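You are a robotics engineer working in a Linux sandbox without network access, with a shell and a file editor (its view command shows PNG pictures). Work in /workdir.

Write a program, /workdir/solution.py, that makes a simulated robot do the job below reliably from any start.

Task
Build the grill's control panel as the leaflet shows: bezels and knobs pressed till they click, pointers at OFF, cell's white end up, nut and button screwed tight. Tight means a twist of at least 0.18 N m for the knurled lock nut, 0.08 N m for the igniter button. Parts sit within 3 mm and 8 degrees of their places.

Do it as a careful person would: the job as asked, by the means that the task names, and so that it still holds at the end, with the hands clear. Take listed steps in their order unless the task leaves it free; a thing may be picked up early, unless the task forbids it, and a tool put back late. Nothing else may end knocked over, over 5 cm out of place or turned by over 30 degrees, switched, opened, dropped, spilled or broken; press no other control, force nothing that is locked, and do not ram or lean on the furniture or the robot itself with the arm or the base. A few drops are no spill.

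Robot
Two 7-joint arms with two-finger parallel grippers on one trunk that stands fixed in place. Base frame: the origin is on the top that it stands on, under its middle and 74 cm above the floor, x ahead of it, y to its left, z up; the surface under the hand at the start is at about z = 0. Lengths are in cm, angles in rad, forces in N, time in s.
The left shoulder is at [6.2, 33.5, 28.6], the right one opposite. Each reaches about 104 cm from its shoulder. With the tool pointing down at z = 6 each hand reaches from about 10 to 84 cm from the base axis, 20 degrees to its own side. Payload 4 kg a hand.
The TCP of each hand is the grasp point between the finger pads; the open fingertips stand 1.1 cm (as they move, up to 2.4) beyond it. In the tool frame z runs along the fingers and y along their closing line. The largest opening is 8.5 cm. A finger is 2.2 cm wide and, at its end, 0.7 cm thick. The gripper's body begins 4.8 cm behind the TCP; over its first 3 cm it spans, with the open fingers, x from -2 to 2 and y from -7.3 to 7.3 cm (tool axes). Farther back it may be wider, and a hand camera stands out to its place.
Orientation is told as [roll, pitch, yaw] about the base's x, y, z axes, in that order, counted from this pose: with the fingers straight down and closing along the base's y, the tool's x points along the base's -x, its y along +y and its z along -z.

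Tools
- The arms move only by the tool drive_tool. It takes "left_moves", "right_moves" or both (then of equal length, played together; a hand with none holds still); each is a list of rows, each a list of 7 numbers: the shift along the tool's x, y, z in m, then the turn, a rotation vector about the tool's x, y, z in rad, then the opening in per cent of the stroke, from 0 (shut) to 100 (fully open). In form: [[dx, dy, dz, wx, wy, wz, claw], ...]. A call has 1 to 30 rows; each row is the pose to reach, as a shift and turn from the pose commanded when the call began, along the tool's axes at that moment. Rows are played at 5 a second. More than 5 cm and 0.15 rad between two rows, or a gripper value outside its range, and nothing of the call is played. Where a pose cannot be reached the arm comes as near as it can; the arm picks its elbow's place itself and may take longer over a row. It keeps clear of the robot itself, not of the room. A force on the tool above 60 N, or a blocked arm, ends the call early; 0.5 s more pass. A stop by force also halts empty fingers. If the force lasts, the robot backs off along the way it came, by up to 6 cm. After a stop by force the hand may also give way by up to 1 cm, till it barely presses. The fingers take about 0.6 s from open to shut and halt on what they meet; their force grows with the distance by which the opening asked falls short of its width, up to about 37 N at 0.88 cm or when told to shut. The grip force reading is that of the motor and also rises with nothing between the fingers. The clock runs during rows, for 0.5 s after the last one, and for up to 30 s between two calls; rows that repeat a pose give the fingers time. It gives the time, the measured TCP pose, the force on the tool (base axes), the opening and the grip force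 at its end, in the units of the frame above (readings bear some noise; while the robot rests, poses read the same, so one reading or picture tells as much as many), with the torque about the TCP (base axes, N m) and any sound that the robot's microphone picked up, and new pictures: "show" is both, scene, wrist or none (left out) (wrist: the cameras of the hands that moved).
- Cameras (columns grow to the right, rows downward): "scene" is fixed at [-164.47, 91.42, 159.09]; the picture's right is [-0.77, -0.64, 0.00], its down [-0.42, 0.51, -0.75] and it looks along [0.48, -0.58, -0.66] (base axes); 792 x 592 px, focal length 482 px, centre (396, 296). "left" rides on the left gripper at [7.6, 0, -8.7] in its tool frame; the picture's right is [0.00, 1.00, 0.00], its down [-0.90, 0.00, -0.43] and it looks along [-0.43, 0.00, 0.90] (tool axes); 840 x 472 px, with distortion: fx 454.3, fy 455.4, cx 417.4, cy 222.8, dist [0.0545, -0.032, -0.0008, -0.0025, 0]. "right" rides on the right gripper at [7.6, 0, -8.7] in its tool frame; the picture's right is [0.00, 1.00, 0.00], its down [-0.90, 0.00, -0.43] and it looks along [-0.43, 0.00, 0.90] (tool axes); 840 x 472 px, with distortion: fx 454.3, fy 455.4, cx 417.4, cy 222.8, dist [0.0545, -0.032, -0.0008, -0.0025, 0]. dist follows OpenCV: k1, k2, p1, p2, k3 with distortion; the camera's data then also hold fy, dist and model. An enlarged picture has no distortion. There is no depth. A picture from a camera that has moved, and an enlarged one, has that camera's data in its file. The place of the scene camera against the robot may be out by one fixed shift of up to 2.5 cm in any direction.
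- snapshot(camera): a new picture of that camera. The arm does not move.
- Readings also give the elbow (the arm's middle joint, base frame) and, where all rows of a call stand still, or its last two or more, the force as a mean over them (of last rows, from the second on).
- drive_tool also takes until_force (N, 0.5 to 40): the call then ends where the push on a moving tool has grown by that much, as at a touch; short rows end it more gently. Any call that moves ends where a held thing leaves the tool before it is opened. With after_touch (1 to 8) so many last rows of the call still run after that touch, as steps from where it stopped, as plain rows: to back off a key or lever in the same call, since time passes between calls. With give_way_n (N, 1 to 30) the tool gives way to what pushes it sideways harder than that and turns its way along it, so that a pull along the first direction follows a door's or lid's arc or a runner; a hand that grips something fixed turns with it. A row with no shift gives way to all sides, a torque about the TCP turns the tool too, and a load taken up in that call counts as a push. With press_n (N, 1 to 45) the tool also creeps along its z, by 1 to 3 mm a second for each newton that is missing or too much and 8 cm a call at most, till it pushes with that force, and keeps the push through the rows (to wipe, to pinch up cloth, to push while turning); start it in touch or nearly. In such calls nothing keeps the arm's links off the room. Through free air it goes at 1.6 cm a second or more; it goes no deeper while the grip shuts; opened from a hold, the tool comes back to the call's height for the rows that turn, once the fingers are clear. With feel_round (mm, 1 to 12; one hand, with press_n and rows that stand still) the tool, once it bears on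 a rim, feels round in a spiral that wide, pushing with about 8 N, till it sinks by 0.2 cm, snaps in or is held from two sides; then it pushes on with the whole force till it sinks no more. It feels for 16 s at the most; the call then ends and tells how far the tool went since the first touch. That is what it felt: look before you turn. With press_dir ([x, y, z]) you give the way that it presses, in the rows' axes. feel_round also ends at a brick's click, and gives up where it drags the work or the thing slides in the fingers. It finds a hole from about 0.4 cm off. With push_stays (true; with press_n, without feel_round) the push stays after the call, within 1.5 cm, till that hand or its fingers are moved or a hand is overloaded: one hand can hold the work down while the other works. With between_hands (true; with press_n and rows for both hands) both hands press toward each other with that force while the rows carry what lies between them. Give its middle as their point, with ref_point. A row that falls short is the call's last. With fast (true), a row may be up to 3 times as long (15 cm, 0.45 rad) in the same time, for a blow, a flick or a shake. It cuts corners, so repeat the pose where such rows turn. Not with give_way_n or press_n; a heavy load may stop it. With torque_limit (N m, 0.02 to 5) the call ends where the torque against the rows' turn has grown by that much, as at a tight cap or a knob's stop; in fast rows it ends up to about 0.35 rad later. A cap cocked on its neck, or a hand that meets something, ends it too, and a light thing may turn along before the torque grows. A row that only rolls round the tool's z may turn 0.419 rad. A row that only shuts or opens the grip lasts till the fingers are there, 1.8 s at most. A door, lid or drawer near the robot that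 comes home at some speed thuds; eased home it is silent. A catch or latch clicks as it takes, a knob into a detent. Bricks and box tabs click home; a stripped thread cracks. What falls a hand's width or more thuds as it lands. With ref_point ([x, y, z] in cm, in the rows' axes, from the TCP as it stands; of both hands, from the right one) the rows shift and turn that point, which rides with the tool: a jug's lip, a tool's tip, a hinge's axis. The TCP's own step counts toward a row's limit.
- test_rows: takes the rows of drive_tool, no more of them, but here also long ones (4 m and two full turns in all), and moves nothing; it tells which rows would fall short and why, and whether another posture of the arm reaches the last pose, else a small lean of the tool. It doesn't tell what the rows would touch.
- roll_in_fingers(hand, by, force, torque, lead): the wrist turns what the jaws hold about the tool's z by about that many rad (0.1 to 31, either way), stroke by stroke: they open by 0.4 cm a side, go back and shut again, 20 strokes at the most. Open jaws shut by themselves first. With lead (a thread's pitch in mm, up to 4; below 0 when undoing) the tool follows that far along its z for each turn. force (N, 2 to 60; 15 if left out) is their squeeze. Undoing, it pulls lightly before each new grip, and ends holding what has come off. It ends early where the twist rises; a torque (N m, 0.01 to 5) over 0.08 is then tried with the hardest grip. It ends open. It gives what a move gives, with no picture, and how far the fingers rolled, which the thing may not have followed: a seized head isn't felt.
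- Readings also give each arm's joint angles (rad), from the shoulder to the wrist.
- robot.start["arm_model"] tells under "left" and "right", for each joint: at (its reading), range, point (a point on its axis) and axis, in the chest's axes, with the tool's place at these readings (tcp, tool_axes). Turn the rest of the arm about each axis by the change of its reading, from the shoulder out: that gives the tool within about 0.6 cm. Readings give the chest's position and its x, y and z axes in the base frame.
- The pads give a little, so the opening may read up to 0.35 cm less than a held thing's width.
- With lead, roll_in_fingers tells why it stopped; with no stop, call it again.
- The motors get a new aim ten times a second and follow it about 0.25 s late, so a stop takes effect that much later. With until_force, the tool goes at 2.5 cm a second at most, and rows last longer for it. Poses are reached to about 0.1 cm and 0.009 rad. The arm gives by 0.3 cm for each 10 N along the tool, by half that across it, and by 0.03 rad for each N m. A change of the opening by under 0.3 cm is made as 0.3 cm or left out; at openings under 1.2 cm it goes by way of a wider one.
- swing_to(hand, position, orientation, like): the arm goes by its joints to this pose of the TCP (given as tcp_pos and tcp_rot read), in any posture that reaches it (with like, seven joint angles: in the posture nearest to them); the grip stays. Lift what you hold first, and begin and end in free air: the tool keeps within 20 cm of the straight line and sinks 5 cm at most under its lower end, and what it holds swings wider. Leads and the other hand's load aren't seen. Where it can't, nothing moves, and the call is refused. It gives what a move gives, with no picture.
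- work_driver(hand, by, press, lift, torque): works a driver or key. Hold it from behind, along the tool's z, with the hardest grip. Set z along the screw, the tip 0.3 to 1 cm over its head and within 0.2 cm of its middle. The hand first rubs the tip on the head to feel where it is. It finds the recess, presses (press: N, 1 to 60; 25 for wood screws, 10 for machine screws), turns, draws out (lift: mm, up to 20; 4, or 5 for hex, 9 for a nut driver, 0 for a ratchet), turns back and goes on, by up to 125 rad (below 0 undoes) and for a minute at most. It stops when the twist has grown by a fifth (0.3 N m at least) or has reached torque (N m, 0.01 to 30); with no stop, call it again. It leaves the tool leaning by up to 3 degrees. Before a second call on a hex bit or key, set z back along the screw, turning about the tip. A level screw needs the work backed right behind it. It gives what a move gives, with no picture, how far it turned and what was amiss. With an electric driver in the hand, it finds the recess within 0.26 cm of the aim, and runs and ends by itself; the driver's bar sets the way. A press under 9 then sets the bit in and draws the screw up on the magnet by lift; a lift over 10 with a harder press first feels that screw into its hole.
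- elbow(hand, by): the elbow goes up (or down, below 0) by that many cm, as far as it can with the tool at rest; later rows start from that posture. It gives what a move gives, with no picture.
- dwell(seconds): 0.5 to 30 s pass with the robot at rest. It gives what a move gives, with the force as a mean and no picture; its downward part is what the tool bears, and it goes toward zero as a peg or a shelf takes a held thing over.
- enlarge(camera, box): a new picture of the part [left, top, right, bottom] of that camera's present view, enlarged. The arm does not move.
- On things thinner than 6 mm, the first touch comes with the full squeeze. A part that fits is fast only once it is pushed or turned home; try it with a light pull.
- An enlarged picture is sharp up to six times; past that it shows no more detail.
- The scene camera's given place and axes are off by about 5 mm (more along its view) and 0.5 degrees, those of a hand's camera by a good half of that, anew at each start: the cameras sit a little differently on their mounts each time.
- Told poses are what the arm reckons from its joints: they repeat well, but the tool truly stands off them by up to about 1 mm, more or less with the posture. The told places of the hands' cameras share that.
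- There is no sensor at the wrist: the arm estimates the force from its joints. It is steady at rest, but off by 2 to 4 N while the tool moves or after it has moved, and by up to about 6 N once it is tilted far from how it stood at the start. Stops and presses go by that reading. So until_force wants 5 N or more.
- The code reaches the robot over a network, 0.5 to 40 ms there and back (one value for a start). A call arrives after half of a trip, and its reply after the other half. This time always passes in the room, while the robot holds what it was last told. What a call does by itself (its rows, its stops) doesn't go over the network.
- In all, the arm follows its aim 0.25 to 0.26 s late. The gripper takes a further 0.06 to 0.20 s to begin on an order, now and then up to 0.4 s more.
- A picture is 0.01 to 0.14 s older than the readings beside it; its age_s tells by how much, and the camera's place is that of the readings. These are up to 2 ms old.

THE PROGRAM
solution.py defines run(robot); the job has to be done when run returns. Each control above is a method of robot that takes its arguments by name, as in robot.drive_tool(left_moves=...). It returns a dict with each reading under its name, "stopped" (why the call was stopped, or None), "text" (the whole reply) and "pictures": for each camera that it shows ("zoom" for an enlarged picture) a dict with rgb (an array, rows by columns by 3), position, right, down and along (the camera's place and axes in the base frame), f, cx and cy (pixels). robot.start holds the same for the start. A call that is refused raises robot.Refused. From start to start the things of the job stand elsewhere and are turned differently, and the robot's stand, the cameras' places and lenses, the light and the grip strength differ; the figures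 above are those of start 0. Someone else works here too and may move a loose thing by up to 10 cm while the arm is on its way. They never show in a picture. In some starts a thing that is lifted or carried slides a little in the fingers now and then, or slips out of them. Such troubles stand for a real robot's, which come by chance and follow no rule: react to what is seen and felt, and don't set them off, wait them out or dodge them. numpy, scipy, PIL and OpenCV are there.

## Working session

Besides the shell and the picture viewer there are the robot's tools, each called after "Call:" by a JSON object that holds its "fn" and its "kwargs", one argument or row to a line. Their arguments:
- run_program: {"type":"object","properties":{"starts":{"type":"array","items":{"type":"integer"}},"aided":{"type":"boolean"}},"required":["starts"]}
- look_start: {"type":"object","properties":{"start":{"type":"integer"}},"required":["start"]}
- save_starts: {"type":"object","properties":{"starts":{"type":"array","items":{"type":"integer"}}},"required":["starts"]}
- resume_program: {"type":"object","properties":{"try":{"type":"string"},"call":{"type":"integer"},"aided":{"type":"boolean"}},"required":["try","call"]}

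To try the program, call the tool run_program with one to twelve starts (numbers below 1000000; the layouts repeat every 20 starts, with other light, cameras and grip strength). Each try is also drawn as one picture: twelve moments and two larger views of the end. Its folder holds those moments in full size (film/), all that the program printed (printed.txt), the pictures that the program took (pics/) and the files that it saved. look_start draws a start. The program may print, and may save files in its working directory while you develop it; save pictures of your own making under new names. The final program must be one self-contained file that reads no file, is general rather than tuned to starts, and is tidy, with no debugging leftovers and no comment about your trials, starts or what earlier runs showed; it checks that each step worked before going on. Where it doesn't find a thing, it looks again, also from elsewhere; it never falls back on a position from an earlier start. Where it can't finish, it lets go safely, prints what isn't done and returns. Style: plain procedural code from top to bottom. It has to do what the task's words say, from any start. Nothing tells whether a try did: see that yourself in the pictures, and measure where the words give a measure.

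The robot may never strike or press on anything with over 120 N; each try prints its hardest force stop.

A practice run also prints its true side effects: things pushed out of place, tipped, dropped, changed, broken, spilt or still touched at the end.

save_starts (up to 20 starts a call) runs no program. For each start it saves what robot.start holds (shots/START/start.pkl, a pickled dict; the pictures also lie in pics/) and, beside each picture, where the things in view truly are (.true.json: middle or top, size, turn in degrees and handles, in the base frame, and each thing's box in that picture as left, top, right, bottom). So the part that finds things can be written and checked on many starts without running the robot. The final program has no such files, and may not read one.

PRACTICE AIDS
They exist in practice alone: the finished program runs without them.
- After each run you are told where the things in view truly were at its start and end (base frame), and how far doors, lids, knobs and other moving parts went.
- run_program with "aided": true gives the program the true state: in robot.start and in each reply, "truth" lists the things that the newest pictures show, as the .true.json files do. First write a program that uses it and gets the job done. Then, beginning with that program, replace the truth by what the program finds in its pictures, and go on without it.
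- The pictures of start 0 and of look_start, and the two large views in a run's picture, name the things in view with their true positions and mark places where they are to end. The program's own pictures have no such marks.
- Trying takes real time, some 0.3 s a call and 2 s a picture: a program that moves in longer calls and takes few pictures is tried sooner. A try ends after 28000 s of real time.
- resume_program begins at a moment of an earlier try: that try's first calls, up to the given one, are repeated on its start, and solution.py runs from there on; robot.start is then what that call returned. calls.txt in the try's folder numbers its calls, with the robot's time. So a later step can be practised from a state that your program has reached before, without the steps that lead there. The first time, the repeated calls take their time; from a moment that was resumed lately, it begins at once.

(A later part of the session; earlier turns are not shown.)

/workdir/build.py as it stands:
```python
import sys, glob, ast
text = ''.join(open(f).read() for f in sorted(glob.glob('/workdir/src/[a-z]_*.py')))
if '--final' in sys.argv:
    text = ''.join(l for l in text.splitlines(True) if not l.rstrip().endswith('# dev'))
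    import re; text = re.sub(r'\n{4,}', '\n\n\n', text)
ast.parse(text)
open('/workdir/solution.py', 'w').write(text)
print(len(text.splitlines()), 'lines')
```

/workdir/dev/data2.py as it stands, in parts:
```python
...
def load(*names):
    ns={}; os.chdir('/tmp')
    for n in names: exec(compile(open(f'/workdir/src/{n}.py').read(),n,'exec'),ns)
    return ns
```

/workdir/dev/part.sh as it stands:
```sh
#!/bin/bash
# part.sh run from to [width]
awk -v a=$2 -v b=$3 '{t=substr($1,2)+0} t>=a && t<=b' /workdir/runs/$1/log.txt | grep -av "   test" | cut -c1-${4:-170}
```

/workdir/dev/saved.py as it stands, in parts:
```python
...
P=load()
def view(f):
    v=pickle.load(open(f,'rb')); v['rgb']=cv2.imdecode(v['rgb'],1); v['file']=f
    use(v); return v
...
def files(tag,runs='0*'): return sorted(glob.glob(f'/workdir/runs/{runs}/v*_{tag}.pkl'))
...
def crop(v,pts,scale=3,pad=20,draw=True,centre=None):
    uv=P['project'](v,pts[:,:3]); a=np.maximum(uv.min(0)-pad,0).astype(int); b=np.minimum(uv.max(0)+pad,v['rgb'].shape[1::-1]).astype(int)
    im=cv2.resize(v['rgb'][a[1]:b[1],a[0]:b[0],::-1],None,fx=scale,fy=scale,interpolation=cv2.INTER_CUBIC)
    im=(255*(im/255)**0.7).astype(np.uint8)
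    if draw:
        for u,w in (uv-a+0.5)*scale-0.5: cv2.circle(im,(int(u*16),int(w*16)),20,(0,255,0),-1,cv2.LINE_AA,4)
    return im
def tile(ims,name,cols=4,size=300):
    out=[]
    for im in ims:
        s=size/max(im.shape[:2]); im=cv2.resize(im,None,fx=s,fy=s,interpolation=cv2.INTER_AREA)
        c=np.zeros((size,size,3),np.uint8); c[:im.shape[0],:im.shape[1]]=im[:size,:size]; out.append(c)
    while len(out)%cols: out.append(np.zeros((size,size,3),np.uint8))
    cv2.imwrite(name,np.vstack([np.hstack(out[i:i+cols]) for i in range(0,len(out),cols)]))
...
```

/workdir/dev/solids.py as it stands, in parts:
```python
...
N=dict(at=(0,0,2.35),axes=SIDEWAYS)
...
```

Call:
{"fn": "run_program", "kwargs": {
  "starts": [0,2,13,3,9,14],
  "aided": true
}}

```text
start 0: the program ran to its end; ended at 951 s after 471 calls; force stops 0; side effects: none; picture: runs/028_start0/film.png
truly, at the start (base frame, cm): control panel middle [44.8, 14.2, 1.7], turned -91.0 degrees; gas valve middle [34.7, 51.9, 3.2], turned 19.0 degrees; gas valve middle [50.4, 48.1, 3.2], turned -5.0 degrees; gas valve middle [18.3, 10.2, 3.2], turned -55.0 degrees; igniter module middle [45.6, 60.6, 3.7], turned -57.0 degrees; igniter cell middle [32.1, 46.3, 2.5], turned -71.0 degrees; knob bezel middle [12.5, -13.5, 0.7], turned 109.0 degrees; control knob middle [13.0, -26.5, 1.6], turned -4.0 degrees; knob bezel middle [33.2, -17.0, 0.7], turned -22.0 degrees; control knob middle [23.3, -31.9, 1.6], turned -48.0 degrees; knob bezel middle [47.4, -16.0, 0.7], turned 174.0 degrees; control knob middle [37.1, -25.6, 1.6], turned 62.0 degrees; knob bezel middle [65.5, -10.8, 0.7], turned 107.0 degrees; control knob middle [54.6, -24.3, 1.6], turned 93.0 degrees; knurled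 lock nut middle [61.3, 47.4, 0.5], turned 168.0 degrees; igniter button middle [58.4, 53.8, 1.3], turned 147.0 degrees
truly, at the end (base frame, cm): control panel middle [44.8, 14.2, 1.7], turned -91.0 degrees; gas valve middle [31.2, 5.4, 5.2], turned -90.0 degrees; gas valve middle [31.2, 32.5, 5.2], turned -90.0 degrees; gas valve middle [31.2, 22.5, 5.2], turned -90.0 degrees; gas valve middle [31.2, -4.5, 5.2], turned -90.0 degrees; igniter module middle [27.1, 14.0, 4.9], turned -90.0 degrees; igniter cell middle [32.1, 46.3, 2.5], turned -71.0 degrees; knob bezel middle [12.5, -13.5, 0.7], turned 109.0 degrees; control knob middle [13.0, -26.5, 1.6], turned -4.0 degrees; knob bezel middle [33.2, -17.0, 0.7], turned -22.0 degrees; control knob middle [23.3, -31.9, 1.6], turned -48.0 degrees; knob bezel middle [47.4, -16.0, 0.7], turned 174.0 degrees; control knob middle [37.1, -25.6, 1.6], turned 62.0 degrees; knob bezel middle [65.5, -10.8, 0.7], turned 107.0 degrees; control knob middle [54.6, -24.3, 1.6], turned 93.0 degrees; knurled lock nut middle [61.3, 47.4, 0.5], turned 168.0 degrees
Stopped: end of the experiment
Not done: panel, nut, cell, button, bezel, bezel, bezel, bezel, knob, knob, knob, knob

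start 2: the program ran to its end; ended at 993 s after 488 calls; force stops 0; side effects: none; picture: runs/028_start2/film.png
truly, at the start (base frame, cm): control panel middle [45.2, -26.0, 1.7], turned -90.0 degrees; gas valve middle [10.3, 7.1, 3.2], turned 71.0 degrees; gas valve middle [21.5, 4.7, 3.2], turned 178.0 degrees; gas valve middle [58.4, 16.5, 3.2], turned -162.0 degrees; gas valve middle [7.7, -11.5, 3.2], turned 142.0 degrees; igniter module middle [47.5, 6.0, 3.7], turned -118.0 degrees; igniter cell middle [35.8, 16.2, 2.5], turned -94.0 degrees; knob bezel middle [8.0, -45.7, 0.7], turned -8.0 degrees; control knob middle [12.4, -72.1, 1.6], turned -126.0 degrees; knob bezel middle [27.7, -60.8, 0.7], turned -63.0 degrees; control knob middle [22.0, -72.2, 1.6], turned -123.0 degrees; knob bezel middle [37.5, -60.0, 0.7], turned 3.0 degrees; control knob middle [36.4, -67.2, 1.6], turned 174.0 degrees; knob bezel middle [48.4, -54.9, 0.7], turned -93.0 degrees; control knob middle [58.5, -64.8, 1.6], turned -26.0 degrees; knurled lock nut middle [59.1, 7.8, 0.5], turned -17.0 degrees
truly, at the end (base frame, cm): control panel middle [45.2, -26.0, 1.7], turned -90.0 degrees; gas valve middle [31.2, -34.4, 5.2], turned -90.0 degrees; gas valve middle [31.2, -7.5, 5.2], turned -90.0 degrees; gas valve middle [31.2, -17.6, 5.2], turned -90.0 degrees; gas valve middle [31.2, -44.5, 5.2], turned -90.0 degrees; igniter module middle [27.1, -26.0, 4.9], turned 90.0 degrees; knob bezel middle [8.0, -45.7, 0.7], turned -8.0 degrees; control knob middle [12.4, -72.1, 1.6], turned -126.0 degrees; knob bezel middle [27.7, -60.8, 0.7], turned -63.0 degrees; control knob middle [22.0, -72.2, 1.6], turned -123.0 degrees; knob bezel middle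 [37.5, -60.0, 0.7], turned 3.0 degrees; control knob middle [36.4, -67.2, 1.6], turned 174.0 degrees; knob bezel middle [48.4, -54.9, 0.7], turned -93.0 degrees; control knob middle [58.5, -64.8, 1.6], turned -26.0 degrees; kebab skewer middle [25.1, 36.1, 9.1], turned -90.0 degrees; kebab skewer middle [25.1, 31.4, 9.1], turned -90.0 degrees
Stopped: end of the experiment
Not done: panel, nut, cell, button, bezel, bezel, bezel, bezel, knob, knob, knob, knob

start 13: the program ran to its end; ended at 2263 s after 978 calls; force stops 0; side effects: none; picture: runs/028_start13/film.png
truly, at the start (base frame, cm): control panel middle [43.9, 3.5, 1.7], turned -91.0 degrees; gas valve middle [52.2, 39.3, 3.2], turned 4.0 degrees; gas valve middle [25.2, 40.4, 3.2], turned -48.0 degrees; gas valve middle [43.7, 53.2, 3.2], turned -34.0 degrees; igniter module middle [10.9, 1.8, 3.7], turned 8.0 degrees; igniter cell middle [40.7, 30.0, 2.5], turned -7.0 degrees; knob bezel middle [18.3, -27.1, 0.7], turned -56.0 degrees; control knob middle [23.2, -45.3, 1.6], turned 41.0 degrees; knob bezel middle [33.7, -31.9, 0.7], turned -106.0 degrees; control knob middle [23.1, -36.7, 1.6], turned -110.0 degrees; knob bezel middle [44.9, -37.4, 0.7], turned -22.0 degrees; control knob middle [37.0, -44.4, 1.6], turned 80.0 degrees; knob bezel middle [56.0, -23.4, 0.7], turned 36.0 degrees; control knob middle [54.4, -40.1, 1.6], turned 169.0 degrees; knurled lock nut middle [57.6, 34.0, 0.5], turned 23.0 degrees; igniter button middle [59.1, 43.4, 1.3], turned 28.0 degrees
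truly, at the end (base frame, cm): control panel middle [43.9, 3.5, 1.7], turned -91.0 degrees; gas valve middle [31.2, 22.5, 5.2], turned -90.0 degrees; gas valve middle [31.2, -14.6, 5.2], turned -90.0 degrees; gas valve middle [31.2, -4.6, 5.2], turned -90.0 degrees; gas valve middle [31.2, 12.5, 5.2], turned -90.0 degrees; igniter module middle [27.1, 4.0, 4.9], turned 90.0 degrees; igniter cell middle [40.7, 30.0, 2.5], turned -7.0 degrees; knob bezel middle [18.3, -27.1, 0.7], turned -56.0 degrees; control knob middle [23.2, -45.3, 1.6], turned 41.0 degrees; knob bezel middle [33.7, -31.9, 0.7], turned -106.0 degrees; control knob middle [23.1, -36.7, 1.6], turned -110.0 degrees; knob bezel middle [44.9, -37.4, 0.7], turned -22.0 degrees; control knob middle [37.0, -44.4, 1.6], turned 80.0 degrees; knob bezel middle [56.0, -23.4, 0.7], turned 36.0 degrees; control knob middle [54.4, -40.1, 1.6], turned 169.0 degrees; kebab skewer middle [30.1, 57.1, 9.1], turned -90.0 degrees
Stopped: end of the experiment
Not done: panel, nut, cell, button, bezel, bezel, bezel, bezel, knob, knob, knob, knob

start 3: the program ran to its end; ended at 1525 s after 640 calls; force stops 0; side effects: none; picture: runs/028_start3/film.png
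truly, at the start (base frame, cm): control panel middle [44.7, -6.0, 1.7], turned -88.0 degrees; gas valve middle [18.5, -16.1, 3.2], turned 108.0 degrees; gas valve middle [13.9, 12.6, 3.2], turned -54.0 degrees; gas valve middle [42.5, 24.6, 3.2], turned 66.0 degrees; gas valve middle [15.3, 4.8, 3.2], turned 111.0 degrees; igniter module middle [51.3, 25.6, 3.7], turned 87.0 degrees; igniter cell middle [55.1, 38.8, 2.5], turned -119.0 degrees; knob bezel middle [32.1, -40.8, 0.7], turned -61.0 degrees; knob bezel middle [44.3, -36.8, 0.7], turned -87.0 degrees; control knob middle [42.1, -52.1, 1.6], turned -106.0 degrees; knob bezel middle [64.8, -36.7, 0.7], turned 25.0 degrees; control knob middle [50.9, -47.4, 1.6], turned -57.0 degrees; knurled lock nut middle [57.8, 26.8, 0.5], turned 165.0 degrees; igniter button middle [38.0, 40.9, 1.3], turned 174.0 degrees; leaflet middle [63.9, -5.8, 13.3], turned -88.0 degrees; kebab skewer middle [30.1, 47.1, 9.1], turned -90.0 degrees
truly, at the end (base frame, cm): 
Stopped: end of the experiment
Not done: panel, nut, cell, button, bezel, bezel, bezel, bezel, knob, knob, knob, knob

start 9: the program ran to its end; ended at 1050 s after 480 calls; force stops 0; side effects: none; picture: runs/028_start9/film.png
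truly, at the start (base frame, cm): control panel middle [45.8, -18.1, 1.7], turned -90.0 degrees; gas valve middle [21.1, -9.3, 3.2], turned 134.0 degrees; gas valve middle [42.6, 27.1, 3.2], turned -54.0 degrees; gas valve middle [4.2, 8.3, 3.2], turned -162.0 degrees; gas valve middle [31.6, 25.6, 3.2], turned -125.0 degrees; igniter module middle [8.6, -0.2, 3.7], turned 103.0 degrees; igniter cell middle [51.1, 23.2, 2.5], turned -2.0 degrees; knob bezel middle [22.4, -47.7, 0.7], turned 123.0 degrees; control knob middle [5.8, -45.0, 1.6], turned 94.0 degrees; knob bezel middle [32.2, -46.9, 0.7], turned -98.0 degrees; control knob middle [22.1, -55.5, 1.6], turned 88.0 degrees; knob bezel middle [40.9, -50.4, 0.7], turned -78.0 degrees; control knob middle [33.2, -60.3, 1.6], turned 156.0 degrees; knob bezel middle [50.2, -50.4, 0.7], turned 62.0 degrees; control knob middle [42.4, -59.6, 1.6], turned 162.0 degrees; knurled lock nut middle [57.9, 11.6, 0.5], turned 167.0 degrees
truly, at the end (base frame, cm): control panel middle [45.9, -18.1, 1.7], turned -90.0 degrees; gas valve middle [31.2, -24.5, 5.2], turned -90.0 degrees; gas valve middle [31.2, -34.6, 5.2], turned -90.0 degrees; igniter module middle [27.1, -16.0, 4.9], turned 90.0 degrees; igniter cell middle [51.1, 23.2, 2.5], turned -2.0 degrees; knob bezel middle [22.4, -47.7, 0.7], turned 123.0 degrees; control knob middle [5.8, -45.0, 1.6], turned 94.0 degrees; knob bezel middle [32.2, -46.9, 0.7], turned -98.0 degrees; control knob middle [22.1, -55.5, 1.6], turned 88.0 degrees; knob bezel middle [40.9, -50.4, 0.7], turned -78.0 degrees; control knob middle [33.2, -60.3, 1.6], turned 156.0 degrees; knob bezel middle [50.2, -50.4, 0.7], turned 62.0 degrees; control knob middle [42.4, -59.6, 1.6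], turned 162.0 degrees; knurled lock nut middle [57.9, 11.6, 0.5], turned 167.0 degrees; kebab skewer middle [25.1, 46.1, 9.1], turned -90.0 degrees; kebab skewer middle [25.1, 41.4, 9.1], turned -90.0 degrees
Stopped: end of the experiment
Not done: panel, nut, cell, button, bezel, bezel, bezel, bezel, knob, knob, knob, knob

start 14: the program ran to its end; ended at 1691 s after 837 calls; force stops 0; side effects: none; picture: runs/028_start14/film.png
truly, at the start (base frame, cm): control panel middle [35.9, -13.9, 1.7], turned -88.0 degrees; gas valve middle [49.1, 9.1, 3.2], turned 168.0 degrees; igniter module middle [45.7, 16.4, 3.7], turned -156.0 degrees; knob bezel middle [-2.8, -51.7, 0.7], turned -84.0 degrees; control knob middle [5.0, -63.8, 1.6], turned -52.0 degrees; knob bezel middle [23.2, -47.3, 0.7], turned -99.0 degrees; control knob middle [14.4, -47.9, 1.6], turned -116.0 degrees; knob bezel middle [32.2, -43.8, 0.7], turned -109.0 degrees; control knob middle [29.4, -55.6, 1.6], turned -6.0 degrees; knob bezel middle [41.9, -51.2, 0.7], turned -124.0 degrees; control knob middle [51.0, -54.0, 1.6], turned -32.0 degrees; leaflet middle [54.6, -19.6, 13.3], turned -90.0 degrees
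truly, at the end (base frame, cm): control panel middle [35.9, -13.9, 1.7], turned -88.0 degrees; gas valve middle [21.2, -24.5, 5.2], turned -90.0 degrees; gas valve middle [21.2, -7.5, 5.2], turned -90.0 degrees; gas valve middle [21.2, -34.5, 5.2], turned -90.0 degrees; gas valve middle [21.2, 2.5, 5.2], turned -90.0 degrees; igniter module middle [17.1, -16.0, 4.9], turned 90.0 degrees; knob bezel middle [-2.8, -51.7, 0.7], turned -84.0 degrees; control knob middle [5.0, -63.8, 1.6], turned -52.0 degrees; knob bezel middle [23.2, -47.3, 0.7], turned -99.0 degrees; control knob middle [14.4, -47.9, 1.6], turned -116.0 degrees; knob bezel middle [32.2, -43.8, 0.7], turned -109.0 degrees; control knob middle [29.4, -55.6, 1.6], turned -6.0 degrees; knob bezel middle [41.9, -51.2, 0.7], turned -124.0 degrees; control knob middle [51.0, -54.0, 1.6], turned -32.0 degrees; kebab skewer middle [15.1, 37.1, 9.1], turned -90.0 degrees; spacer sleeve middle [33.5, 67.5, 5.8], turned -90.0 degrees
Stopped: end of the experiment
Not done: panel, nut, cell, button, bezel, bezel, bezel, bezel, knob, knob, knob, knob
```

```bash
cd /workdir; python3 build.py; for s in 0 2 13 3 9 14; do echo "=== $s"; grep -aE "INJECT|DROPPED|found fallen|NO GRIP|NO PLAN|STOP|relay|SLID|None|END" runs/028_start$s/log.txt | grep -av "held thing left" | sed -E 's/ end \[.*//; s/stopped in row.*asked;//' | cut -c1-150; done
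```

```text
1666 lines
=== 0
[215] INJECTED valve [50.25, 47.01, 13.02, 4.625, -0.001] 0 17
[215]   DROPPED valve [50.25, 47.01, 13.02, 4.625, -0.001]
[304] INJECTED valve [32.22, 19.71, 15.07, 3.665, -0.007] 14 21
[304]   DROPPED valve [32.22, 19.71, 15.07, 3.665, -0.007]
[471] found fallen valve 0.394 [42.406, 23.608, 2.615] [([42.4, 23.6, 2.6], 90)]
[471] choose valve (2.9, -8.5) left at [41.233, 26.021, -2.954, 1.56] yaw 4.701 pitch -0.6 w 0.75 cost -42.46 relay
[650] INJECTED module [44.77, 51.7, 16.05, 2.075, 0.002] 4 20
[650]   DROPPED module [44.77, 51.7, 16.05, 2.075, 0.002]
[656]   sight module None [0.95, 0.446] False
[674]   sight module None [0.978, 0.474] False
[826] found fallen module 0.726 [44.558, 51.908, 5.61] [([44.6, 51.9, 5.5], 0)]
[862] choose module (0, 0) left at [44.559, 51.912, 1.91, 0.0] yaw 2.88 pitch 0 w 2.05 cost -45.0 relay
[951] END 12 left
=== 2
[218] INJECTED valve [53.98, 13.55, 14.93, 2.061, -0.004] 3 18
[218]   DROPPED valve [53.98, 13.55, 14.93, 2.061, -0.004]
[322] INJECTED valve [22.8, -10.05, 12.99, 5.013, 0.0] 9 26
[322]   DROPPED valve [22.8, -10.05, 12.99, 5.013, 0.0]
[487] found fallen valve 0.454 [15.636, 1.419, 1.119] [([15.6, 1.5, 1.1], 90)]
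[526] choose valve (2.9, -8.5) right at [13.278, 2.698, -4.4, 2.181] yaw 5.322 pitch -0.5 w 5.07 cost -38.957 relay
[595] choose valve (2.9, -18.5) right at [8.591, -10.577, 0.0, 4.026] yaw 4.026 pitch -0.3 w 2.2 cost 13.071 relay
[699] INJECTED module [40.15, -6.93, 16.12, 3.063, 0.0] 12 28
[699]   DROPPED module [40.15, -6.93, 16.12, 3.063, 0.0]
[885] found fallen module 0.662 [40.177, -7.015, 5.281] [([40.2, -7.0, 5.2], 0)]
[918] choose module (0, 0) right at [40.177, -7.021, 1.581, 0.0] yaw 3.142 pitch 0 w 2.05 cost -42.524 relay
[993] END 12 left
=== 13
[233] INJECTED valve [42.07, 46.96, 14.97, 4.011, 0.002] 3 18
[233]   DROPPED valve [42.07, 46.96, 14.97, 4.011, 0.002]
[301] choose valve (2.9, -8.5) left at [24.248, 39.616, 0.0, 0.745] yaw 3.887 pitch -0.3 w 2.2 cost 5.9 relay
[353] choose valve (2.9, -18.5) left at [17.861, 46.383, 0.0, 3.982] yaw 4.712 pitch -0.3 w 0.75 cost 13.684 relay
[375] INJECTED valve [26.76, 44.64, 16.56, 4.368, -0.298] 5 8
[375]   DROPPED valve [26.76, 44.64, 16.56, 4.368, -0.298]
[449] found fallen valve 0.408 [33.202, 50.27, 1.138] [([33.2, 50.3, 1.1], 90)]
[483] choose valve (2.9, -18.5) left at [30.844, 51.55, -4.4, 3.108] yaw 6.25 pitch 0.15 w 5.07 cost -26.382 relay
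[538]   sight valve None [0.0, 0.273] False
[623] found fallen valve 0.433 [21.352, 84.549, 1.088] [([21.4, 84.6, 1.1], 90)]
[658] choose valve (2.9, -18.5) left at [23.3, 86.394, -4.4, 1.222] yaw 4.364 pitch -0.15 w 5.07 cost -32.409 relay
[675]   NO GRIP [0.081, 0.005, 0.048, 0.004, 0.001] ERR [3.1, 1.56, -2.3, 1.41] tilt 90
[684] choose valve (2.9, -18.5) left at [23.321, 86.392, -4.4, 1.22] yaw 4.362 pitch -0.15 w 0.75 cost -28.968 relay
[1462]   NO PLAN []
[1870] found fallen valve 0.47 [17.13, 89.171, 1.069] [([17.2, 89.2, 1.1], 90)]
[1902] choose valve (2.9, -18.5) left at [18.576, 91.431, -4.4, 1.465] yaw 4.607 pitch -0.15 w 5.07 cost -31.64 relay
[2014] INJECTED module [17.64, 2.61, 14.13, 2.545, -0.002] 8 18
[2014]   DROPPED module [17.64, 2.61, 14.13, 2.545, -0.002]
[2138] found fallen module 0.699 [10.353, 3.457, 1.85] [([10.4, 3.4, 2.0], 90)]
[2180] choose module (0, 0) right at [8.005, 4.787, -4.627, 2.626] yaw 5.768 pitch 0 w 2.8 cost -32.755 relay
[2262] END 12 left
=== 3
[242] INJECTED valve [39.55, 17.66, 12.99, 1.928, 0.002] 8 26
[242]   DROPPED valve [39.55, 17.66, 12.99, 1.928, 0.002]
[342] found fallen valve 0.473 [32.653, 31.142, 1.231] [([32.6, 31.2, 1.1], 90)]
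[379] choose valve (2.9, 8.5) left at [35.292, 30.659, -4.322, 0.283] yaw 3.424 pitch -0.5 w 0.75 cost -42.23 relay
[533] INJECTED valve [28.87, -21.97, 15.02, 3.199, 0.004] 14 17
[533]   DROPPED valve [28.87, -21.97, 15.02, 3.199, 0.004]
[597] found fallen valve 0.498 [6.144, -20.716, 0.935] [([6.2, -20.8, 1.1], 90)]
[634] choose valve (2.9, -18.5) left at [8.803, -20.719, -4.4, 0.466] yaw 6.742 pitch 0.95 w 5.07 cost -35.607 relay
[748] INJECTED module [27.05, -5.94, 14.16, 1.566, 0.005] 17 18
[748]   DROPPED module [27.05, -5.94, 14.16, 1.566, 0.005]
[1175] found fallen module 0.693 [26.804, 1.589, 3.162] []
[1175] choose module (0, 0) left at [26.911, 4.287, -3.27, 1.531] yaw 3.102 pitch 0.15 w 7.4 cost -26.292 relay
[1245]   sight module None [0.0, 0.228] False
[1411] found fallen module 0.747 [19.607, 8.275, 1.983] [([19.6, 8.3, 2.0], 90)]
[1446] choose module (0, 0) right at [22.212, 7.567, -4.444, -0.266] yaw 2.876 pitch -0.15 w 2.8 cost -40.037 relay
[1525] END 12 left
=== 9
[246] INJECTED valve [31.26, -2.29, 15.07, 3.056, 0.003] 11 15
[246]   DROPPED valve [31.26, -2.29, 15.07, 3.056, 0.003]
[558] found fallen valve 0.388 [42.644, -0.806, 2.527] [([42.6, -0.8, 2.6], 90)]
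[601] choose valve (2.9, 8.5) left at [40.647, -2.598, -3.047, -2.874] yaw 0.268 pitch -0.5 w 0.75 cost -42.004 relay
[728] choose valve (2.9, -18.5) right at [3.796, 9.519, 0.0, 5.091] yaw 5.091 pitch 0 w 2.2 cost 15.634 relay
[748] INJECTED valve [7.97, 11.69, 13.1, 5.136, -0.007] 3 11
[748]   DROPPED valve [7.97, 11.69, 13.1, 5.136, -0.007]
[849] found fallen valve 0.606 [12.032, 18.041, 2.531] [([12.0, 18.1, 2.6], 90)]
[894] choose valve (2.9, -18.5) left at [14.265, 18.882, -4.297, 0.36] yaw 3.502 pitch -0.75 w 2.2 cost -37.394 relay
[973] choose module (0, 0) right at [8.714, -0.247, 0.0, 0.153] yaw 2.618 pitch -0.3 w 2.05 cost 8.154 relay
[992] INJECTED module [15.21, -7.37, 17.23, 2.632, -0.304] 4 6
[992]   DROPPED module [15.21, -7.37, 17.23, 2.632, -0.304]
[1050] END 12 left
=== 14
[206] INJECTED valve [49.32, 10.26, 13.08, 4.499, 0.0] 0 42
[206]   DROPPED valve [49.32, 10.26, 13.08, 4.499, 0.0]
[304] found fallen valve 0.505 [54.325, 12.074, 1.173] [([54.3, 12.1, 1.1], 90)]
[304] choose valve (2.9, 18.5) left at [53.234, 14.525, -4.391, 1.526] yaw 4.667 pitch -0.6 w 0.75 cost -34.062 relay
[438] choose valve (2.9, -8.5) left at [4.534, 9.078, 0.0, 4.77] yaw 3.142 pitch -0.3 w 0.75 cost 10.586 relay
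[456] INJECTED valve [7.66, 9.03, 16.58, 3.119, -0.295] 1 18
[456]   DROPPED valve [7.66, 9.03, 16.58, 3.119, -0.295]
[580] found fallen valve 0.455 [3.036, 21.352, 1.028] [([3.0, 21.5, 1.1], 90)]
[580] choose valve (2.9, -8.5) right at [3.768, 23.931, -4.4, 1.758] yaw 4.9 pitch 0.3 w 5.07 cost -24.699 relay
[654]   sight valve None [0.961, 0.253] False
[752] found fallen valve 0.521 [44.971, 29.865, 1.115] [([44.9, 29.8, 1.1], 90)]
[752] choose valve (2.9, -8.5) left at [47.499, 30.762, -4.4, 0.805] yaw 3.946 pitch 0.15 w 5.07 cost -32.684 relay
[832]   sight valve None [0.612, 0.343] False
[910] found fallen valve 0.459 [23.034, 77.382, 1.156] [([23.0, 77.3, 1.1], 90)]
[950] choose valve (2.9, -8.5) left at [25.712, 77.553, -4.394, 0.527] yaw 3.669 pitch -0.5 w 5.07 cost -38.565 relay
[1024]   SLID
[1080]   SLID
[1160] choose valve (2.9, -8.5) left at [12.382, 26.685, 0.0, 0.064] yaw 2.356 pitch -0.5 w 0.75 cost 10.892 relay
[1234] choose valve (2.9, -18.5) left at [8.77, 81.671, 0.0, 8.59] yaw 11.732 pitch 0 w 2.2 cost 31.282 relay
[1290]   SLID
[1336]   SLID
[1412] INJECTED module [36.47, 5.74, 14.02, 2.873, 0.003] 8 22
[1412]   DROPPED module [36.47, 5.74, 14.02, 2.873, 0.003]
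[1586] found fallen module 0.726 [36.489, 5.742, 5.321] [([36.4, 5.7, 5.2], 0)]
[1627] choose module (0, 0) left at [36.484, 5.744, 1.621, 0.0] yaw 1.309 pitch 0 w 2.05 cost -43.764 relay
[1691] END 12 left
```

```bash
cd /workdir && dev/part.sh 028_start14 575 1400 210 | grep -av "fallen?" | cut -c1-215
```

```text
[580] found fallen valve 0.455 [3.036, 21.352, 1.028] [([3.0, 21.5, 1.1], 90)]
[580] choose valve (2.9, -8.5) right at [3.768, 23.931, -4.4, 1.758] yaw 4.9 pitch 0.3 w 5.07 cost -24.699 relay end [43.339, 28.036, 3.495, 3.927, 1.15]
[610]   sight fallen 0.471 [-0.029, -0.033, 0.028] [([3.0, 21.5, 1.1], -70.0, 90)]
[616]   grip 5.15 37.5 [0.019, 0.038, -0.011, -0.002, 0.0] [2.2, 2.0, 3.3]
[623]    posture right [43.37, 28.06, 12.52, 3.923, 1.152] [1.745, 1.133, 0.929, 1.887, 0.049, -0.627, -0.941]
[623]   held [0.036, -0.027, -0.001] 0.0 -0.001 [0.49, 0.566] truly [1.178, -0.199, 1.954] 0.0 tilt 41
[630]   put down [0.007, 0.02, -0.302, -0.013, -0.005]
[650] choose valve (2.9, -8.5) left at [43.964, 26.964, 0.0, 2.356] yaw 2.356 pitch 0 w 2.2 cost 2.895  end [20.065, -24.499, 6.027, 0.002, 0.0]
[654]   sight valve None [0.961, 0.253] False
[657]   truth [([44.9, 29.8, 1.1], -124.0, 90), ([21.2, 2.5, 5.2], -90.0, 0)]
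[752] found fallen valve 0.521 [44.971, 29.865, 1.115] [([44.9, 29.8, 1.1], 90)]
[752] choose valve (2.9, -8.5) left at [47.499, 30.762, -4.4, 0.805] yaw 3.946 pitch 0.15 w 5.07 cost -32.684 relay end [20.47, 76.08, 3.384, 3.665, 1.15]
[786]   sight fallen 0.367 [-0.01, -0.022, 0.003] [([44.9, 29.8, 1.1], -124.0, 90)]
[794]   grip 5.15 37.6 [-0.001, -0.017, -0.072, -0.001, 0.004] [0.1, -1.0, 0.0]
[801]   held [-0.044, -0.091, -0.002] 0.0 -0.003 [0.622, 0.656] truly [0.998, -0.006, 1.426] -0.024 tilt 33
[808]   put down [0.1, -0.004, -0.323, -0.005, -0.003]
[824] choose valve (2.9, -8.5) left at [20.952, 74.972, 0.0, 2.099] yaw 5.24 pitch 0 w 2.2 cost 2.033  end [20.065, -24.499, 6.027, 3.144, 0.0]
[832]   sight valve None [0.612, 0.343] False
[836]   truth [([21.2, -7.5, 5.2], -90.0, 0), ([23.0, 77.3, 1.1], -141.0, 90), ([21.2, 2.5, 5.2], -90.0, 0)]
[910] found fallen valve 0.459 [23.034, 77.382, 1.156] [([23.0, 77.3, 1.1], 90)]
[950] choose valve (2.9, -8.5) left at [25.712, 77.553, -4.394, 0.527] yaw 3.669 pitch -0.5 w 5.07 cost -38.565 relay end [7.169, 80.863, 2.826, 3.927, 1.083]
[958]   sight fallen 0.59 [0.012, 0.053, -0.036] [([23.0, 77.3, 1.1], -141.0, 90)]
[966]   grip 5.12 37.7 [-0.052, -0.024, 0.022, -0.003, -0.004] [1.7, 0.3, -0.6]
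[971]    posture left [7.09, 80.86, 11.86, 3.923, 1.08] [-2.885, 1.332, -1.201, 2.201, -0.773, -0.077, 2.337]
[971]   held [-0.059, -0.036, 0.006] -0.0 0.002 [0.559, 0.6] truly [-0.123, 0.06, 0.162] 0.041 tilt 1
[978]   put down [0.04, -0.061, 0.322, 0.016, 0.002]
[994] choose valve (2.9, -8.5) left at [9.036, 81.036, 0.0, 2.317] yaw 5.459 pitch 0 w 2.2 cost 2.033  end [20.065, -24.499, 6.027, 3.144, 0.0]
[1003]   sight valve [8.987, 81.251, -0.0, 2.33] [0.987, 0.459] ERR [-0.05, 0.01, -0.0, -0.01] tilt 7
[1012]   grip 2.21 37.8 [0.093, -0.001, 0.033, 0.001, -0.002] [1.3, 0.6, -0.2]
[1024]   held [-0.329, -0.041, -0.117] 0.109 0.001 [0.576, 0.719] truly [0.037, 0.019, 0.03] -0.004 tilt 7
[1024]   SLID
[1035]   held [-0.301, -0.008, -0.088] 0.102 0.001 [0.56, 0.691] truly [0.024, 0.033, 0.02] 0.003 tilt 7
[1041]   put down [0.014, -0.042, 0.257, 0.001, -0.003]
[1050] choose valve (2.9, -8.5) left at [8.943, 81.298, 0.0, 2.336] yaw 5.478 pitch 0 w 2.2 cost 5.033  end [20.065, -24.499, 6.027, 3.144, 0.0]
[1059]   sight valve [8.816, 81.463, -0.0, 2.315] [0.987, 0.507] ERR [-0.0, -0.06, -0.0, -0.01] tilt 7
[1067]   grip 2.21 38.3 [-0.026, 0.047, -0.007, 0.002, 0.002] [1.8, 0.3, -0.5]
[1080]   held [-0.312, -0.034, -0.075] 0.1 0.0 [0.597, 0.703] truly [0.05, 0.006, 0.0] -0.004 tilt 7
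[1080]   SLID
[1092]   held [-0.323, -0.004, -0.078] 0.103 -0.0 [0.563, 0.692] truly [-0.003, 0.04, 0.011] 0.009 tilt 7
[1099]   put down [0.073, -0.034, 0.183, 0.0, -0.005]
[1101] choose valve (2.9, -8.5) left at [8.852, 81.425, 0.0, 8.595] yaw 11.737 pitch 0 w 2.2 cost 8.033  end [20.065, -24.499, 6.027, 3.144, 0.0]
[1103]   sight valve [8.808, 81.63, -0.0, 2.309] [0.988, 0.491] ERR [0.0, 0.02, -0.0, 0.01] tilt 7
[1112]   grip 2.21 37.8 [0.072, -0.01, -0.037, -0.005, 0.002] [0.1, -0.2, 0.8]
[1124]   held [-0.026, -0.034, 0.003] 0.0 0.001 [0.611, 0.708] truly [0.032, 0.03, 0.039] -0.004 tilt 7
[1130]   lowered [0.046, -0.057, 1.167, -0.003, 0.001] [1.5, 0.2, 0.6]
[1132]   pressed {} [0.076, -0.117, 1.147, -0.003, 0.005] [1.5, 0.9, 9.5] 
[1132]   held [-0.329, 0.024, -0.163] 0.105 -0.001 [0.548, 0.669] truly [0.04, -0.021, -0.052] 0.001 tilt 7
[1137]   pressed {'feel_round': 4} [0.296, 0.053, 0.247, -0.002, -0.009] [0.4, -0.7, 0.3] : it sank and bears again, or is held from two sides; the comm
[1137]   held [0.04, -0.027, 0.005] 0.0 0.0 [0.677, 0.678] truly [0.405, -0.015, 0.21] 0.001 tilt 8
[1150]   held [-0.346, -0.019, -0.099] 0.111 -0.0 [0.56, 0.699] truly [0.015, 0.069, 0.01] -0.004 tilt 8
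[1157]   put down [0.019, 0.033, -0.096, -0.002, 0.003]
[1160] choose valve (2.9, -8.5) left at [12.382, 26.685, 0.0, 0.064] yaw 2.356 pitch -0.5 w 0.75 cost 10.892 relay end [8.813, 69.699, 7.329, 4.974, -0.5]
[1169]    posture left [15.97, 23.13, 15.32, 2.353, -0.501] [0.159, 0.401, -0.782, 2.264, 0.208, 1.101, -0.326]
[1169]   sight valve [12.448, 26.651, -0.0, 0.151] [0.979, 0.578] ERR [0.04, 0.02, -0.0, 0.01] tilt 0
[1178]   grip 0.76 37.7 [0.078, -0.026, 0.001, 0.009, 0.006] [1.8, 0.3, 0.0]
[1188]   held [-0.009, 0.023, -0.002] -0.0 0.0 [0.597, 0.588] truly [0.019, 0.043, -0.03] -0.013 tilt 1
[1196]   put down [0.003, 0.039, -0.012, -0.003, -0.001]
[1198] choose valve (2.9, -8.5) left at [9.02, 68.926, 0.0, 2.684] yaw 5.825 pitch 0 w 2.2 cost 2.033  end [20.065, -24.499, 6.027, 3.144, 0.0]
[1202]   sight valve [9.02, 68.996, 0.0, 2.671] [0.986, 0.513] ERR [-0.05, 0.04, 0.0, 0.0] tilt 0
[1210]   grip 2.21 37.7 [-0.05, 0.004, -0.047, 0.004, 0.007] [1.4, -0.1, -0.2]
[1224]   held [-0.001, -0.023, 0.0] -0.0 -0.001 [0.75, 0.753] truly [-0.031, -0.07, 0.03] -0.001 tilt 0
[1231]   lowered [-0.053, 0.002, 0.01, -0.001, 0.003] [1.1, 1.3, 3.8]
[1234]   seated valve 0.656 [-0.022, -0.005, 0.0, -0.007] ERR [0.06, 0.0, 0.0, 0.0] tilt 0
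[1234] test refused the rows must be a list of 1 to 30 entries
[1234] choose valve (2.9, -18.5) left at [8.77, 81.671, 0.0, 8.59] yaw 11.732 pitch 0 w 2.2 cost 31.282 relay end [9.0, 81.0, 4.027, 5.498, 0.0]
[1246]   sight valve [8.867, 81.66, -0.0, 2.306] [0.987, 0.571] ERR [-0.04, -0.05, -0.0, 0.0] tilt 0
[1254]   grip 2.21 37.7 [0.013, -0.04, -0.027, -0.003, -0.002] [1.5, 0.1, -0.3]
[1259]   held [0.049, -0.006, -0.003] -0.0 -0.0 [0.728, 0.74] truly [-0.009, -0.001, -0.07] -0.002 tilt 1
[1265]   put down [-0.028, 0.05, 0.276, -0.001, 0.002]
[1268] choose valve (2.9, -18.5) left at [8.973, 81.027, 0.0, 8.641] yaw 11.783 pitch 0 w 2.2 cost 20.282  end [20.085, -34.499, 6.027, 3.144, 0.0]
[1269]   sight valve [8.824, 81.333, -0.0, 2.363] [0.988, 0.444] ERR [0.08, -0.02, -0.0, 0.01] tilt 7
[1277]   grip 2.21 37.7 [0.046, -0.063, -0.007, -0.003, -0.005] [1.9, 0.7, 0.6]
[1290]   held [-0.277, -0.065, -0.118] 0.097 0.001 [0.551, 0.671] truly [0.025, -0.008, -0.04] 0.002 tilt 6
[1290]   SLID
[1303]   held [-0.271, -0.018, -0.112] 0.092 -0.0 [0.562, 0.683] truly [0.06, -0.035, -0.04] -0.007 tilt 7
[1309]   put down [0.05, 0.006, 0.233, -0.001, -0.001]
[1311] choose valve (2.9, -18.5) left at [8.769, 81.388, 0.0, 8.647] yaw 11.788 pitch 0 w 2.2 cost 23.282  end [20.085, -34.499, 6.027, 3.144, 0.0]
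[1313]   sight valve [8.661, 81.622, -0.0, 2.37] [0.986, 0.455] ERR [0.01, 0.07, -0.0, 0.01] tilt 6
[1322]   grip 2.21 38.3 [-0.061, 0.008, 0.023, -0.0, -0.002] [0.9, 0.5, 1.1]
[1336]   held [-0.314, -0.041, -0.077] 0.089 0.0 [0.573, 0.69] truly [-0.024, 0.04, 0.04] 0.004 tilt 7
[1336]   SLID
[1348]   held [-0.297, -0.02, -0.087] 0.095 -0.0 [0.546, 0.675] truly [-0.005, 0.057, -0.02] 0.005 tilt 6
[1356]   put down [0.007, 0.03, -0.045, 0.001, 0.006]
[1358] choose valve (2.9, -18.5) left at [8.697, 81.587, 0.0, 8.652] yaw 11.793 pitch 0 w 2.2 cost 26.282  end [20.085, -34.499, 6.027, 3.144, 0.0]
[1360]   sight valve [8.727, 81.614, 0.0, 2.37] [0.987, 0.582] ERR [-0.04, 0.05, 0.0, -0.0] tilt 0
[1369]   grip 2.21 37.6 [0.013, -0.024, -0.017, -0.0, -0.002] [1.3, 0.2, -0.5]
[1382]   held [-0.053, -0.04, -0.004] -0.0 0.0 [0.691, 0.703] truly [-0.098, -0.002, -0.01] 0.002 tilt 0
[1389]   lowered [-0.042, -0.02, 0.014, -0.001, -0.002] [-0.9, 1.9, 3.5]
[1392]   seated valve 0.618 [-0.034, -0.014, 0.0, -0.0] ERR [0.08, 0.0, 0.0, 0.0] tilt 0
[1392] choose module (0, 0) left at [45.667, 16.416, 0.0, 2.023] yaw 3.594 pitch 0 w 2.8 cost 1.236  end [17.148, -16.005, 6.237, 1.573, 0.0]
[1398]   sight module [45.672, 16.461, 0.0, 1.996] [1.0, 0.862] ERR [-0.03, 0.06, 0.0, 0.01] tilt 0
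```

```bash
cd /workdir && dev/part.sh 028_start13 300 800 210 | grep -av "fallen?" | cut -c1-215;  dev/part.sh 028_start13 1860 2000 210 | grep -av "fallen?" | cut -c1-215
```

```text
[301]   seated valve 0.604 [0.048, 0.017, -0.0, -0.006] ERR [-0.05, -0.08, 0.0, 0.0] tilt 0
[301] choose valve (2.9, -8.5) left at [24.248, 39.616, 0.0, 0.745] yaw 3.887 pitch -0.3 w 2.2 cost 5.9 relay end [32.309, 41.309, 4.242, 3.927, -0.3]
[305]   sight valve [24.286, 39.611, 0.0, 0.728] [0.982, 0.626] ERR [-0.02, 0.01, 0.0, -0.01] tilt 0
[314]   grip 2.2 40.9 [0.048, -0.032, 0.088, -0.01, 0.002] [0.2, -0.3, 2.1]
[316]   held [0.052, -0.01, 0.002] -0.0 -0.001 [0.794, 0.802] truly [0.016, -0.052, 0.005] -0.005 tilt 0
[323]   put down [0.08, -0.039, 0.041, 0.0, 0.002]
[325] choose valve (2.9, -8.5) left at [31.99, 40.99, 0.0, 7.073] yaw 10.215 pitch 0 w 2.2 cost 0.0  end [29.987, -4.583, 6.027, 3.144, 0.0]
[328]   sight valve [32.033, 40.907, 0.0, 0.773] [0.988, 0.446] ERR [-0.02, -0.04, 0.0, -0.01] tilt 0
[337]   grip 2.2 40.8 [0.067, -0.017, 0.023, -0.001, -0.005] [0.7, 0.0, 0.0]
[343]   held [0.049, 0.055, 0.004] -0.0 -0.001 [0.67, 0.682] truly [-0.046, -0.008, -0.01] -0.006 tilt 0
[351]   lowered [0.046, -0.062, 0.006, 0.003, -0.003] [0.2, -2.2, 0.2]
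[353]   seated valve 0.528 [0.009, -0.048, -0.0, -0.006] ERR [-0.01, 0.02, 0.0, 0.0] tilt 0
[353] choose valve (2.9, -18.5) left at [17.861, 46.383, 0.0, 3.982] yaw 4.712 pitch -0.3 w 0.75 cost 13.684 relay end [32.223, 41.386, 7.322, 4.189, -0.3]
[359]    posture left [17.88, 49.45, 16.02, 4.712, -0.3] [-0.375, 0.257, 0.92, 2.278, -0.325, 1.03, -0.047]
[359]   sight valve [17.773, 46.385, -0.0, -2.303] [0.986, 0.517] ERR [-0.03, -0.01, -0.0, 0.0] tilt 0
[368]   grip 0.76 41.0 [-0.064, -0.01, -0.032, 0.002, -0.004] [-0.7, 0.9, -0.4]
[374] heard: thud
[375] INJECTED valve [26.76, 44.64, 16.56, 4.368, -0.298] 5 8
[375]   DROPPED valve [26.76, 44.64, 16.56, 4.368, -0.298]
[378]   truth [([31.2, 22.5, 5.2], -90.0, 0), ([31.2, -4.6, 5.2], -90.0, 0), ([31.2, 12.5, 5.2], -90.0, 0)]
[449] found fallen valve 0.408 [33.202, 50.27, 1.138] [([33.2, 50.3, 1.1], 90)]
[483] choose valve (2.9, -18.5) left at [30.844, 51.55, -4.4, 3.108] yaw 6.25 pitch 0.15 w 5.07 cost -26.382 relay end [20.134, 81.83, 3.387, 3.927, 1.15]
[489]   sight fallen 0.398 [0.005, 0.004, -0.031] [([33.2, 50.3, 1.1], 8.0, 90)]
[497]   grip 5.11 40.6 [0.007, -0.045, -0.062, -0.005, 0.007] [1.7, -1.3, 1.1]
[508]    posture left [20.21, 81.81, 12.4, 3.935, 1.152] [-2.548, 1.457, -1.251, 2.34, 2.983, 0.56, -1.484]
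[508]   held [0.11, 0.005, -0.001] 0.0 -0.003 [0.594, 0.624] truly [1.031, -0.062, 1.44] -0.008 tilt 33
[515]   put down [0.018, 0.005, -0.166, -0.015, -0.003]
[529] choose valve (2.9, -18.5) left at [20.985, 80.985, 0.0, 2.362] yaw 5.503 pitch 0 w 2.2 cost 6.535  end [30.007, -14.583, 6.027, 3.144, 0.0]
[538]   sight valve None [0.0, 0.273] False
[542]   truth [([31.2, 22.5, 5.2], -90.0, 0), ([21.4, 84.6, 1.1], -101.0, 90), ([31.2, -4.6, 5.2], -90.0, 0), ([31.2, 12.5, 5.2], -90.0, 0)]
[623] found fallen valve 0.433 [21.352, 84.549, 1.088] [([21.4, 84.6, 1.1], 90)]
[658] choose valve (2.9, -18.5) left at [23.3, 86.394, -4.4, 1.222] yaw 4.364 pitch -0.15 w 5.07 cost -32.409 relay end [8.7, 74.397, 3.189, 3.927, 1.15]
[666]   sight fallen 0.454 [0.012, 0.001, -0.026] [([21.4, 84.6, 1.1], -101.0, 90)]
[675]   grip 0.0 32.8 [0.081, 0.005, 0.048, 0.004, 0.001] [-0.4, -0.1, 0.6]
[675]   NO GRIP [0.081, 0.005, 0.048, 0.004, 0.001] ERR [3.1, 1.56, -2.3, 1.41] tilt 90
[684] choose valve (2.9, -18.5) left at [23.321, 86.392, -4.4, 1.22] yaw 4.362 pitch -0.15 w 0.75 cost -28.968 relay end [9.911, 73.911, 6.525, 3.927, 1.15]
[692]   sight fallen 0.105 [-0.68, 0.189, -0.016] []
[696]   truth [([31.2, 22.5, 5.2], -90.0, 0), ([17.2, 89.2, 1.1], -86.0, 90), ([31.2, -4.6, 5.2], -90.0, 0), ([31.2, 12.5, 5.2], -90.0, 0)]
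[1870] found fallen valve 0.47 [17.13, 89.171, 1.069] [([17.2, 89.2, 1.1], 90)]
[1902] choose valve (2.9, -18.5) left at [18.576, 91.431, -4.4, 1.465] yaw 4.607 pitch -0.15 w 5.07 cost -31.64 relay end [17.657, 81.354, 3.188, 3.927, 1.15]
[1912]   sight fallen 0.457 [-0.017, 0.046, 0.011] [([17.2, 89.2, 1.1], -86.0, 90)]
[1921]   grip 5.11 40.8 [-0.065, 0.007, 0.008, 0.001, -0.007] [0.6, -1.1, 0.6]
[1927]    posture left [17.62, 81.34, 12.18, 3.913, 1.148] [-2.656, 1.539, -1.319, 2.335, -0.361, -0.506, 1.941]
[1927]   held [-0.027, -0.014, -0.002] 0.0 -0.003 [0.636, 0.615] truly [0.637, 0.037, 0.636] 0.018 tilt 15
[1934]   put down [-0.001, 0.008, -0.162, -0.007, 0.006]
[1955] choose valve (2.9, -18.5) left at [18.998, 80.998, 0.0, 2.352] yaw 5.494 pitch 0 w 2.2 cost 6.535  end [30.007, -14.583, 6.027, 3.144, 0.0]
[1964]   sight valve [19.006, 81.051, -0.0, 2.347] [0.99, 0.486] ERR [-0.03, 0.01, -0.0, 0.01] tilt 0
[1973]   grip 2.2 40.9 [-0.006, -0.011, 0.083, -0.003, 0.007] [0.5, 0.3, -0.7]
[1986]   held [0.08, 0.04, 0.005] 0.0 -0.001 [0.671, 0.681] truly [-0.045, 0.001, 0.04] -0.008 tilt 0
[1994]   lowered [0.037, -0.026, -0.015, 0.001, -0.0] [0.6, -0.7, 0.3]
[1996]   seated valve 0.578 [-0.037, -0.039, -0.0, -0.006] ERR [0.01, 0.02, 0.0, 0.0] tilt 0
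[1996] choose module (0, 0) left at [11.032, 1.864, 0.0, 1.656] yaw 3.226 pitch 0 w 2.8 cost 2.268  end [27.07, 3.911, 6.237, 1.573, 0.0]
[1999]   sight module [10.906, 1.763, -0.0, 1.721] [0.98, 0.719] ERR [0.01, -0.04, -0.0, 0.01] tilt 0
```

```bash
cd /workdir && python3 - <<'E'
import sys; sys.path.insert(0,'/workdir/dev')
from saved import *
ims=[]
for f in files('sight_valve','028_start14'):
    v=view(f)
    if v['guess'][1]>78: ims.append(crop(v,P['spread'](P['ring'](7,0),v['guess']),2,0,False))
tile(ims[:4],'/tmp/a.png',4,380)
E
```

```text
(no output)
```

View /tmp/a.png

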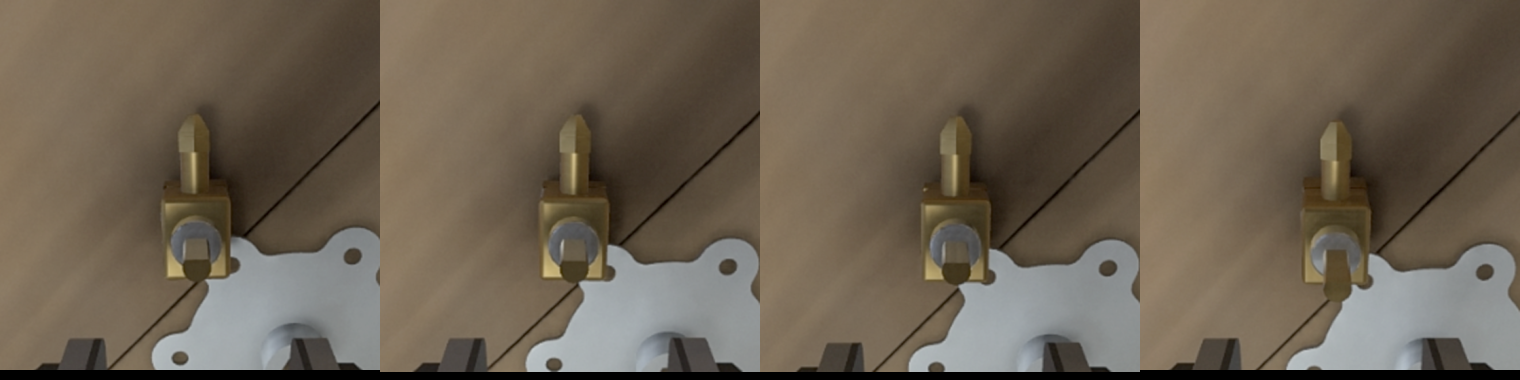

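```bash
cd /workdir && cat > dev/t_maps.py <<'E'
import sys,pickle,numpy as np,cv2
from scipy import ndimage as N
ims=[]
for run in sys.argv[1:]:
    tops,bare=pickle.load(open(f'/workdir/runs/{run}/map.pkl','rb'))
    im=np.zeros((*bare.shape,3),np.uint8); im[N.binary_closing(bare,np.ones((8,8)))]=(0,0,200); im[N.binary_closing(bare,np.ones((4,4)))]=(0,160,200); im[bare]=(200,200,200); im[tops>0]=(255,120,0)
    ims.append(cv2.resize(im[::-1,::-1],None,fx=4,fy=4,interpolation=cv2.INTER_NEAREST))
cv2.imwrite('/tmp/a.png',np.vstack([np.hstack(ims[i:i+2]) for i in range(0,len(ims),2)]))
E
python3 dev/t_maps.py 028_start14 028_start13 028_start2 028_start9 028_start0 028_start3
```

```text
(no output)
```

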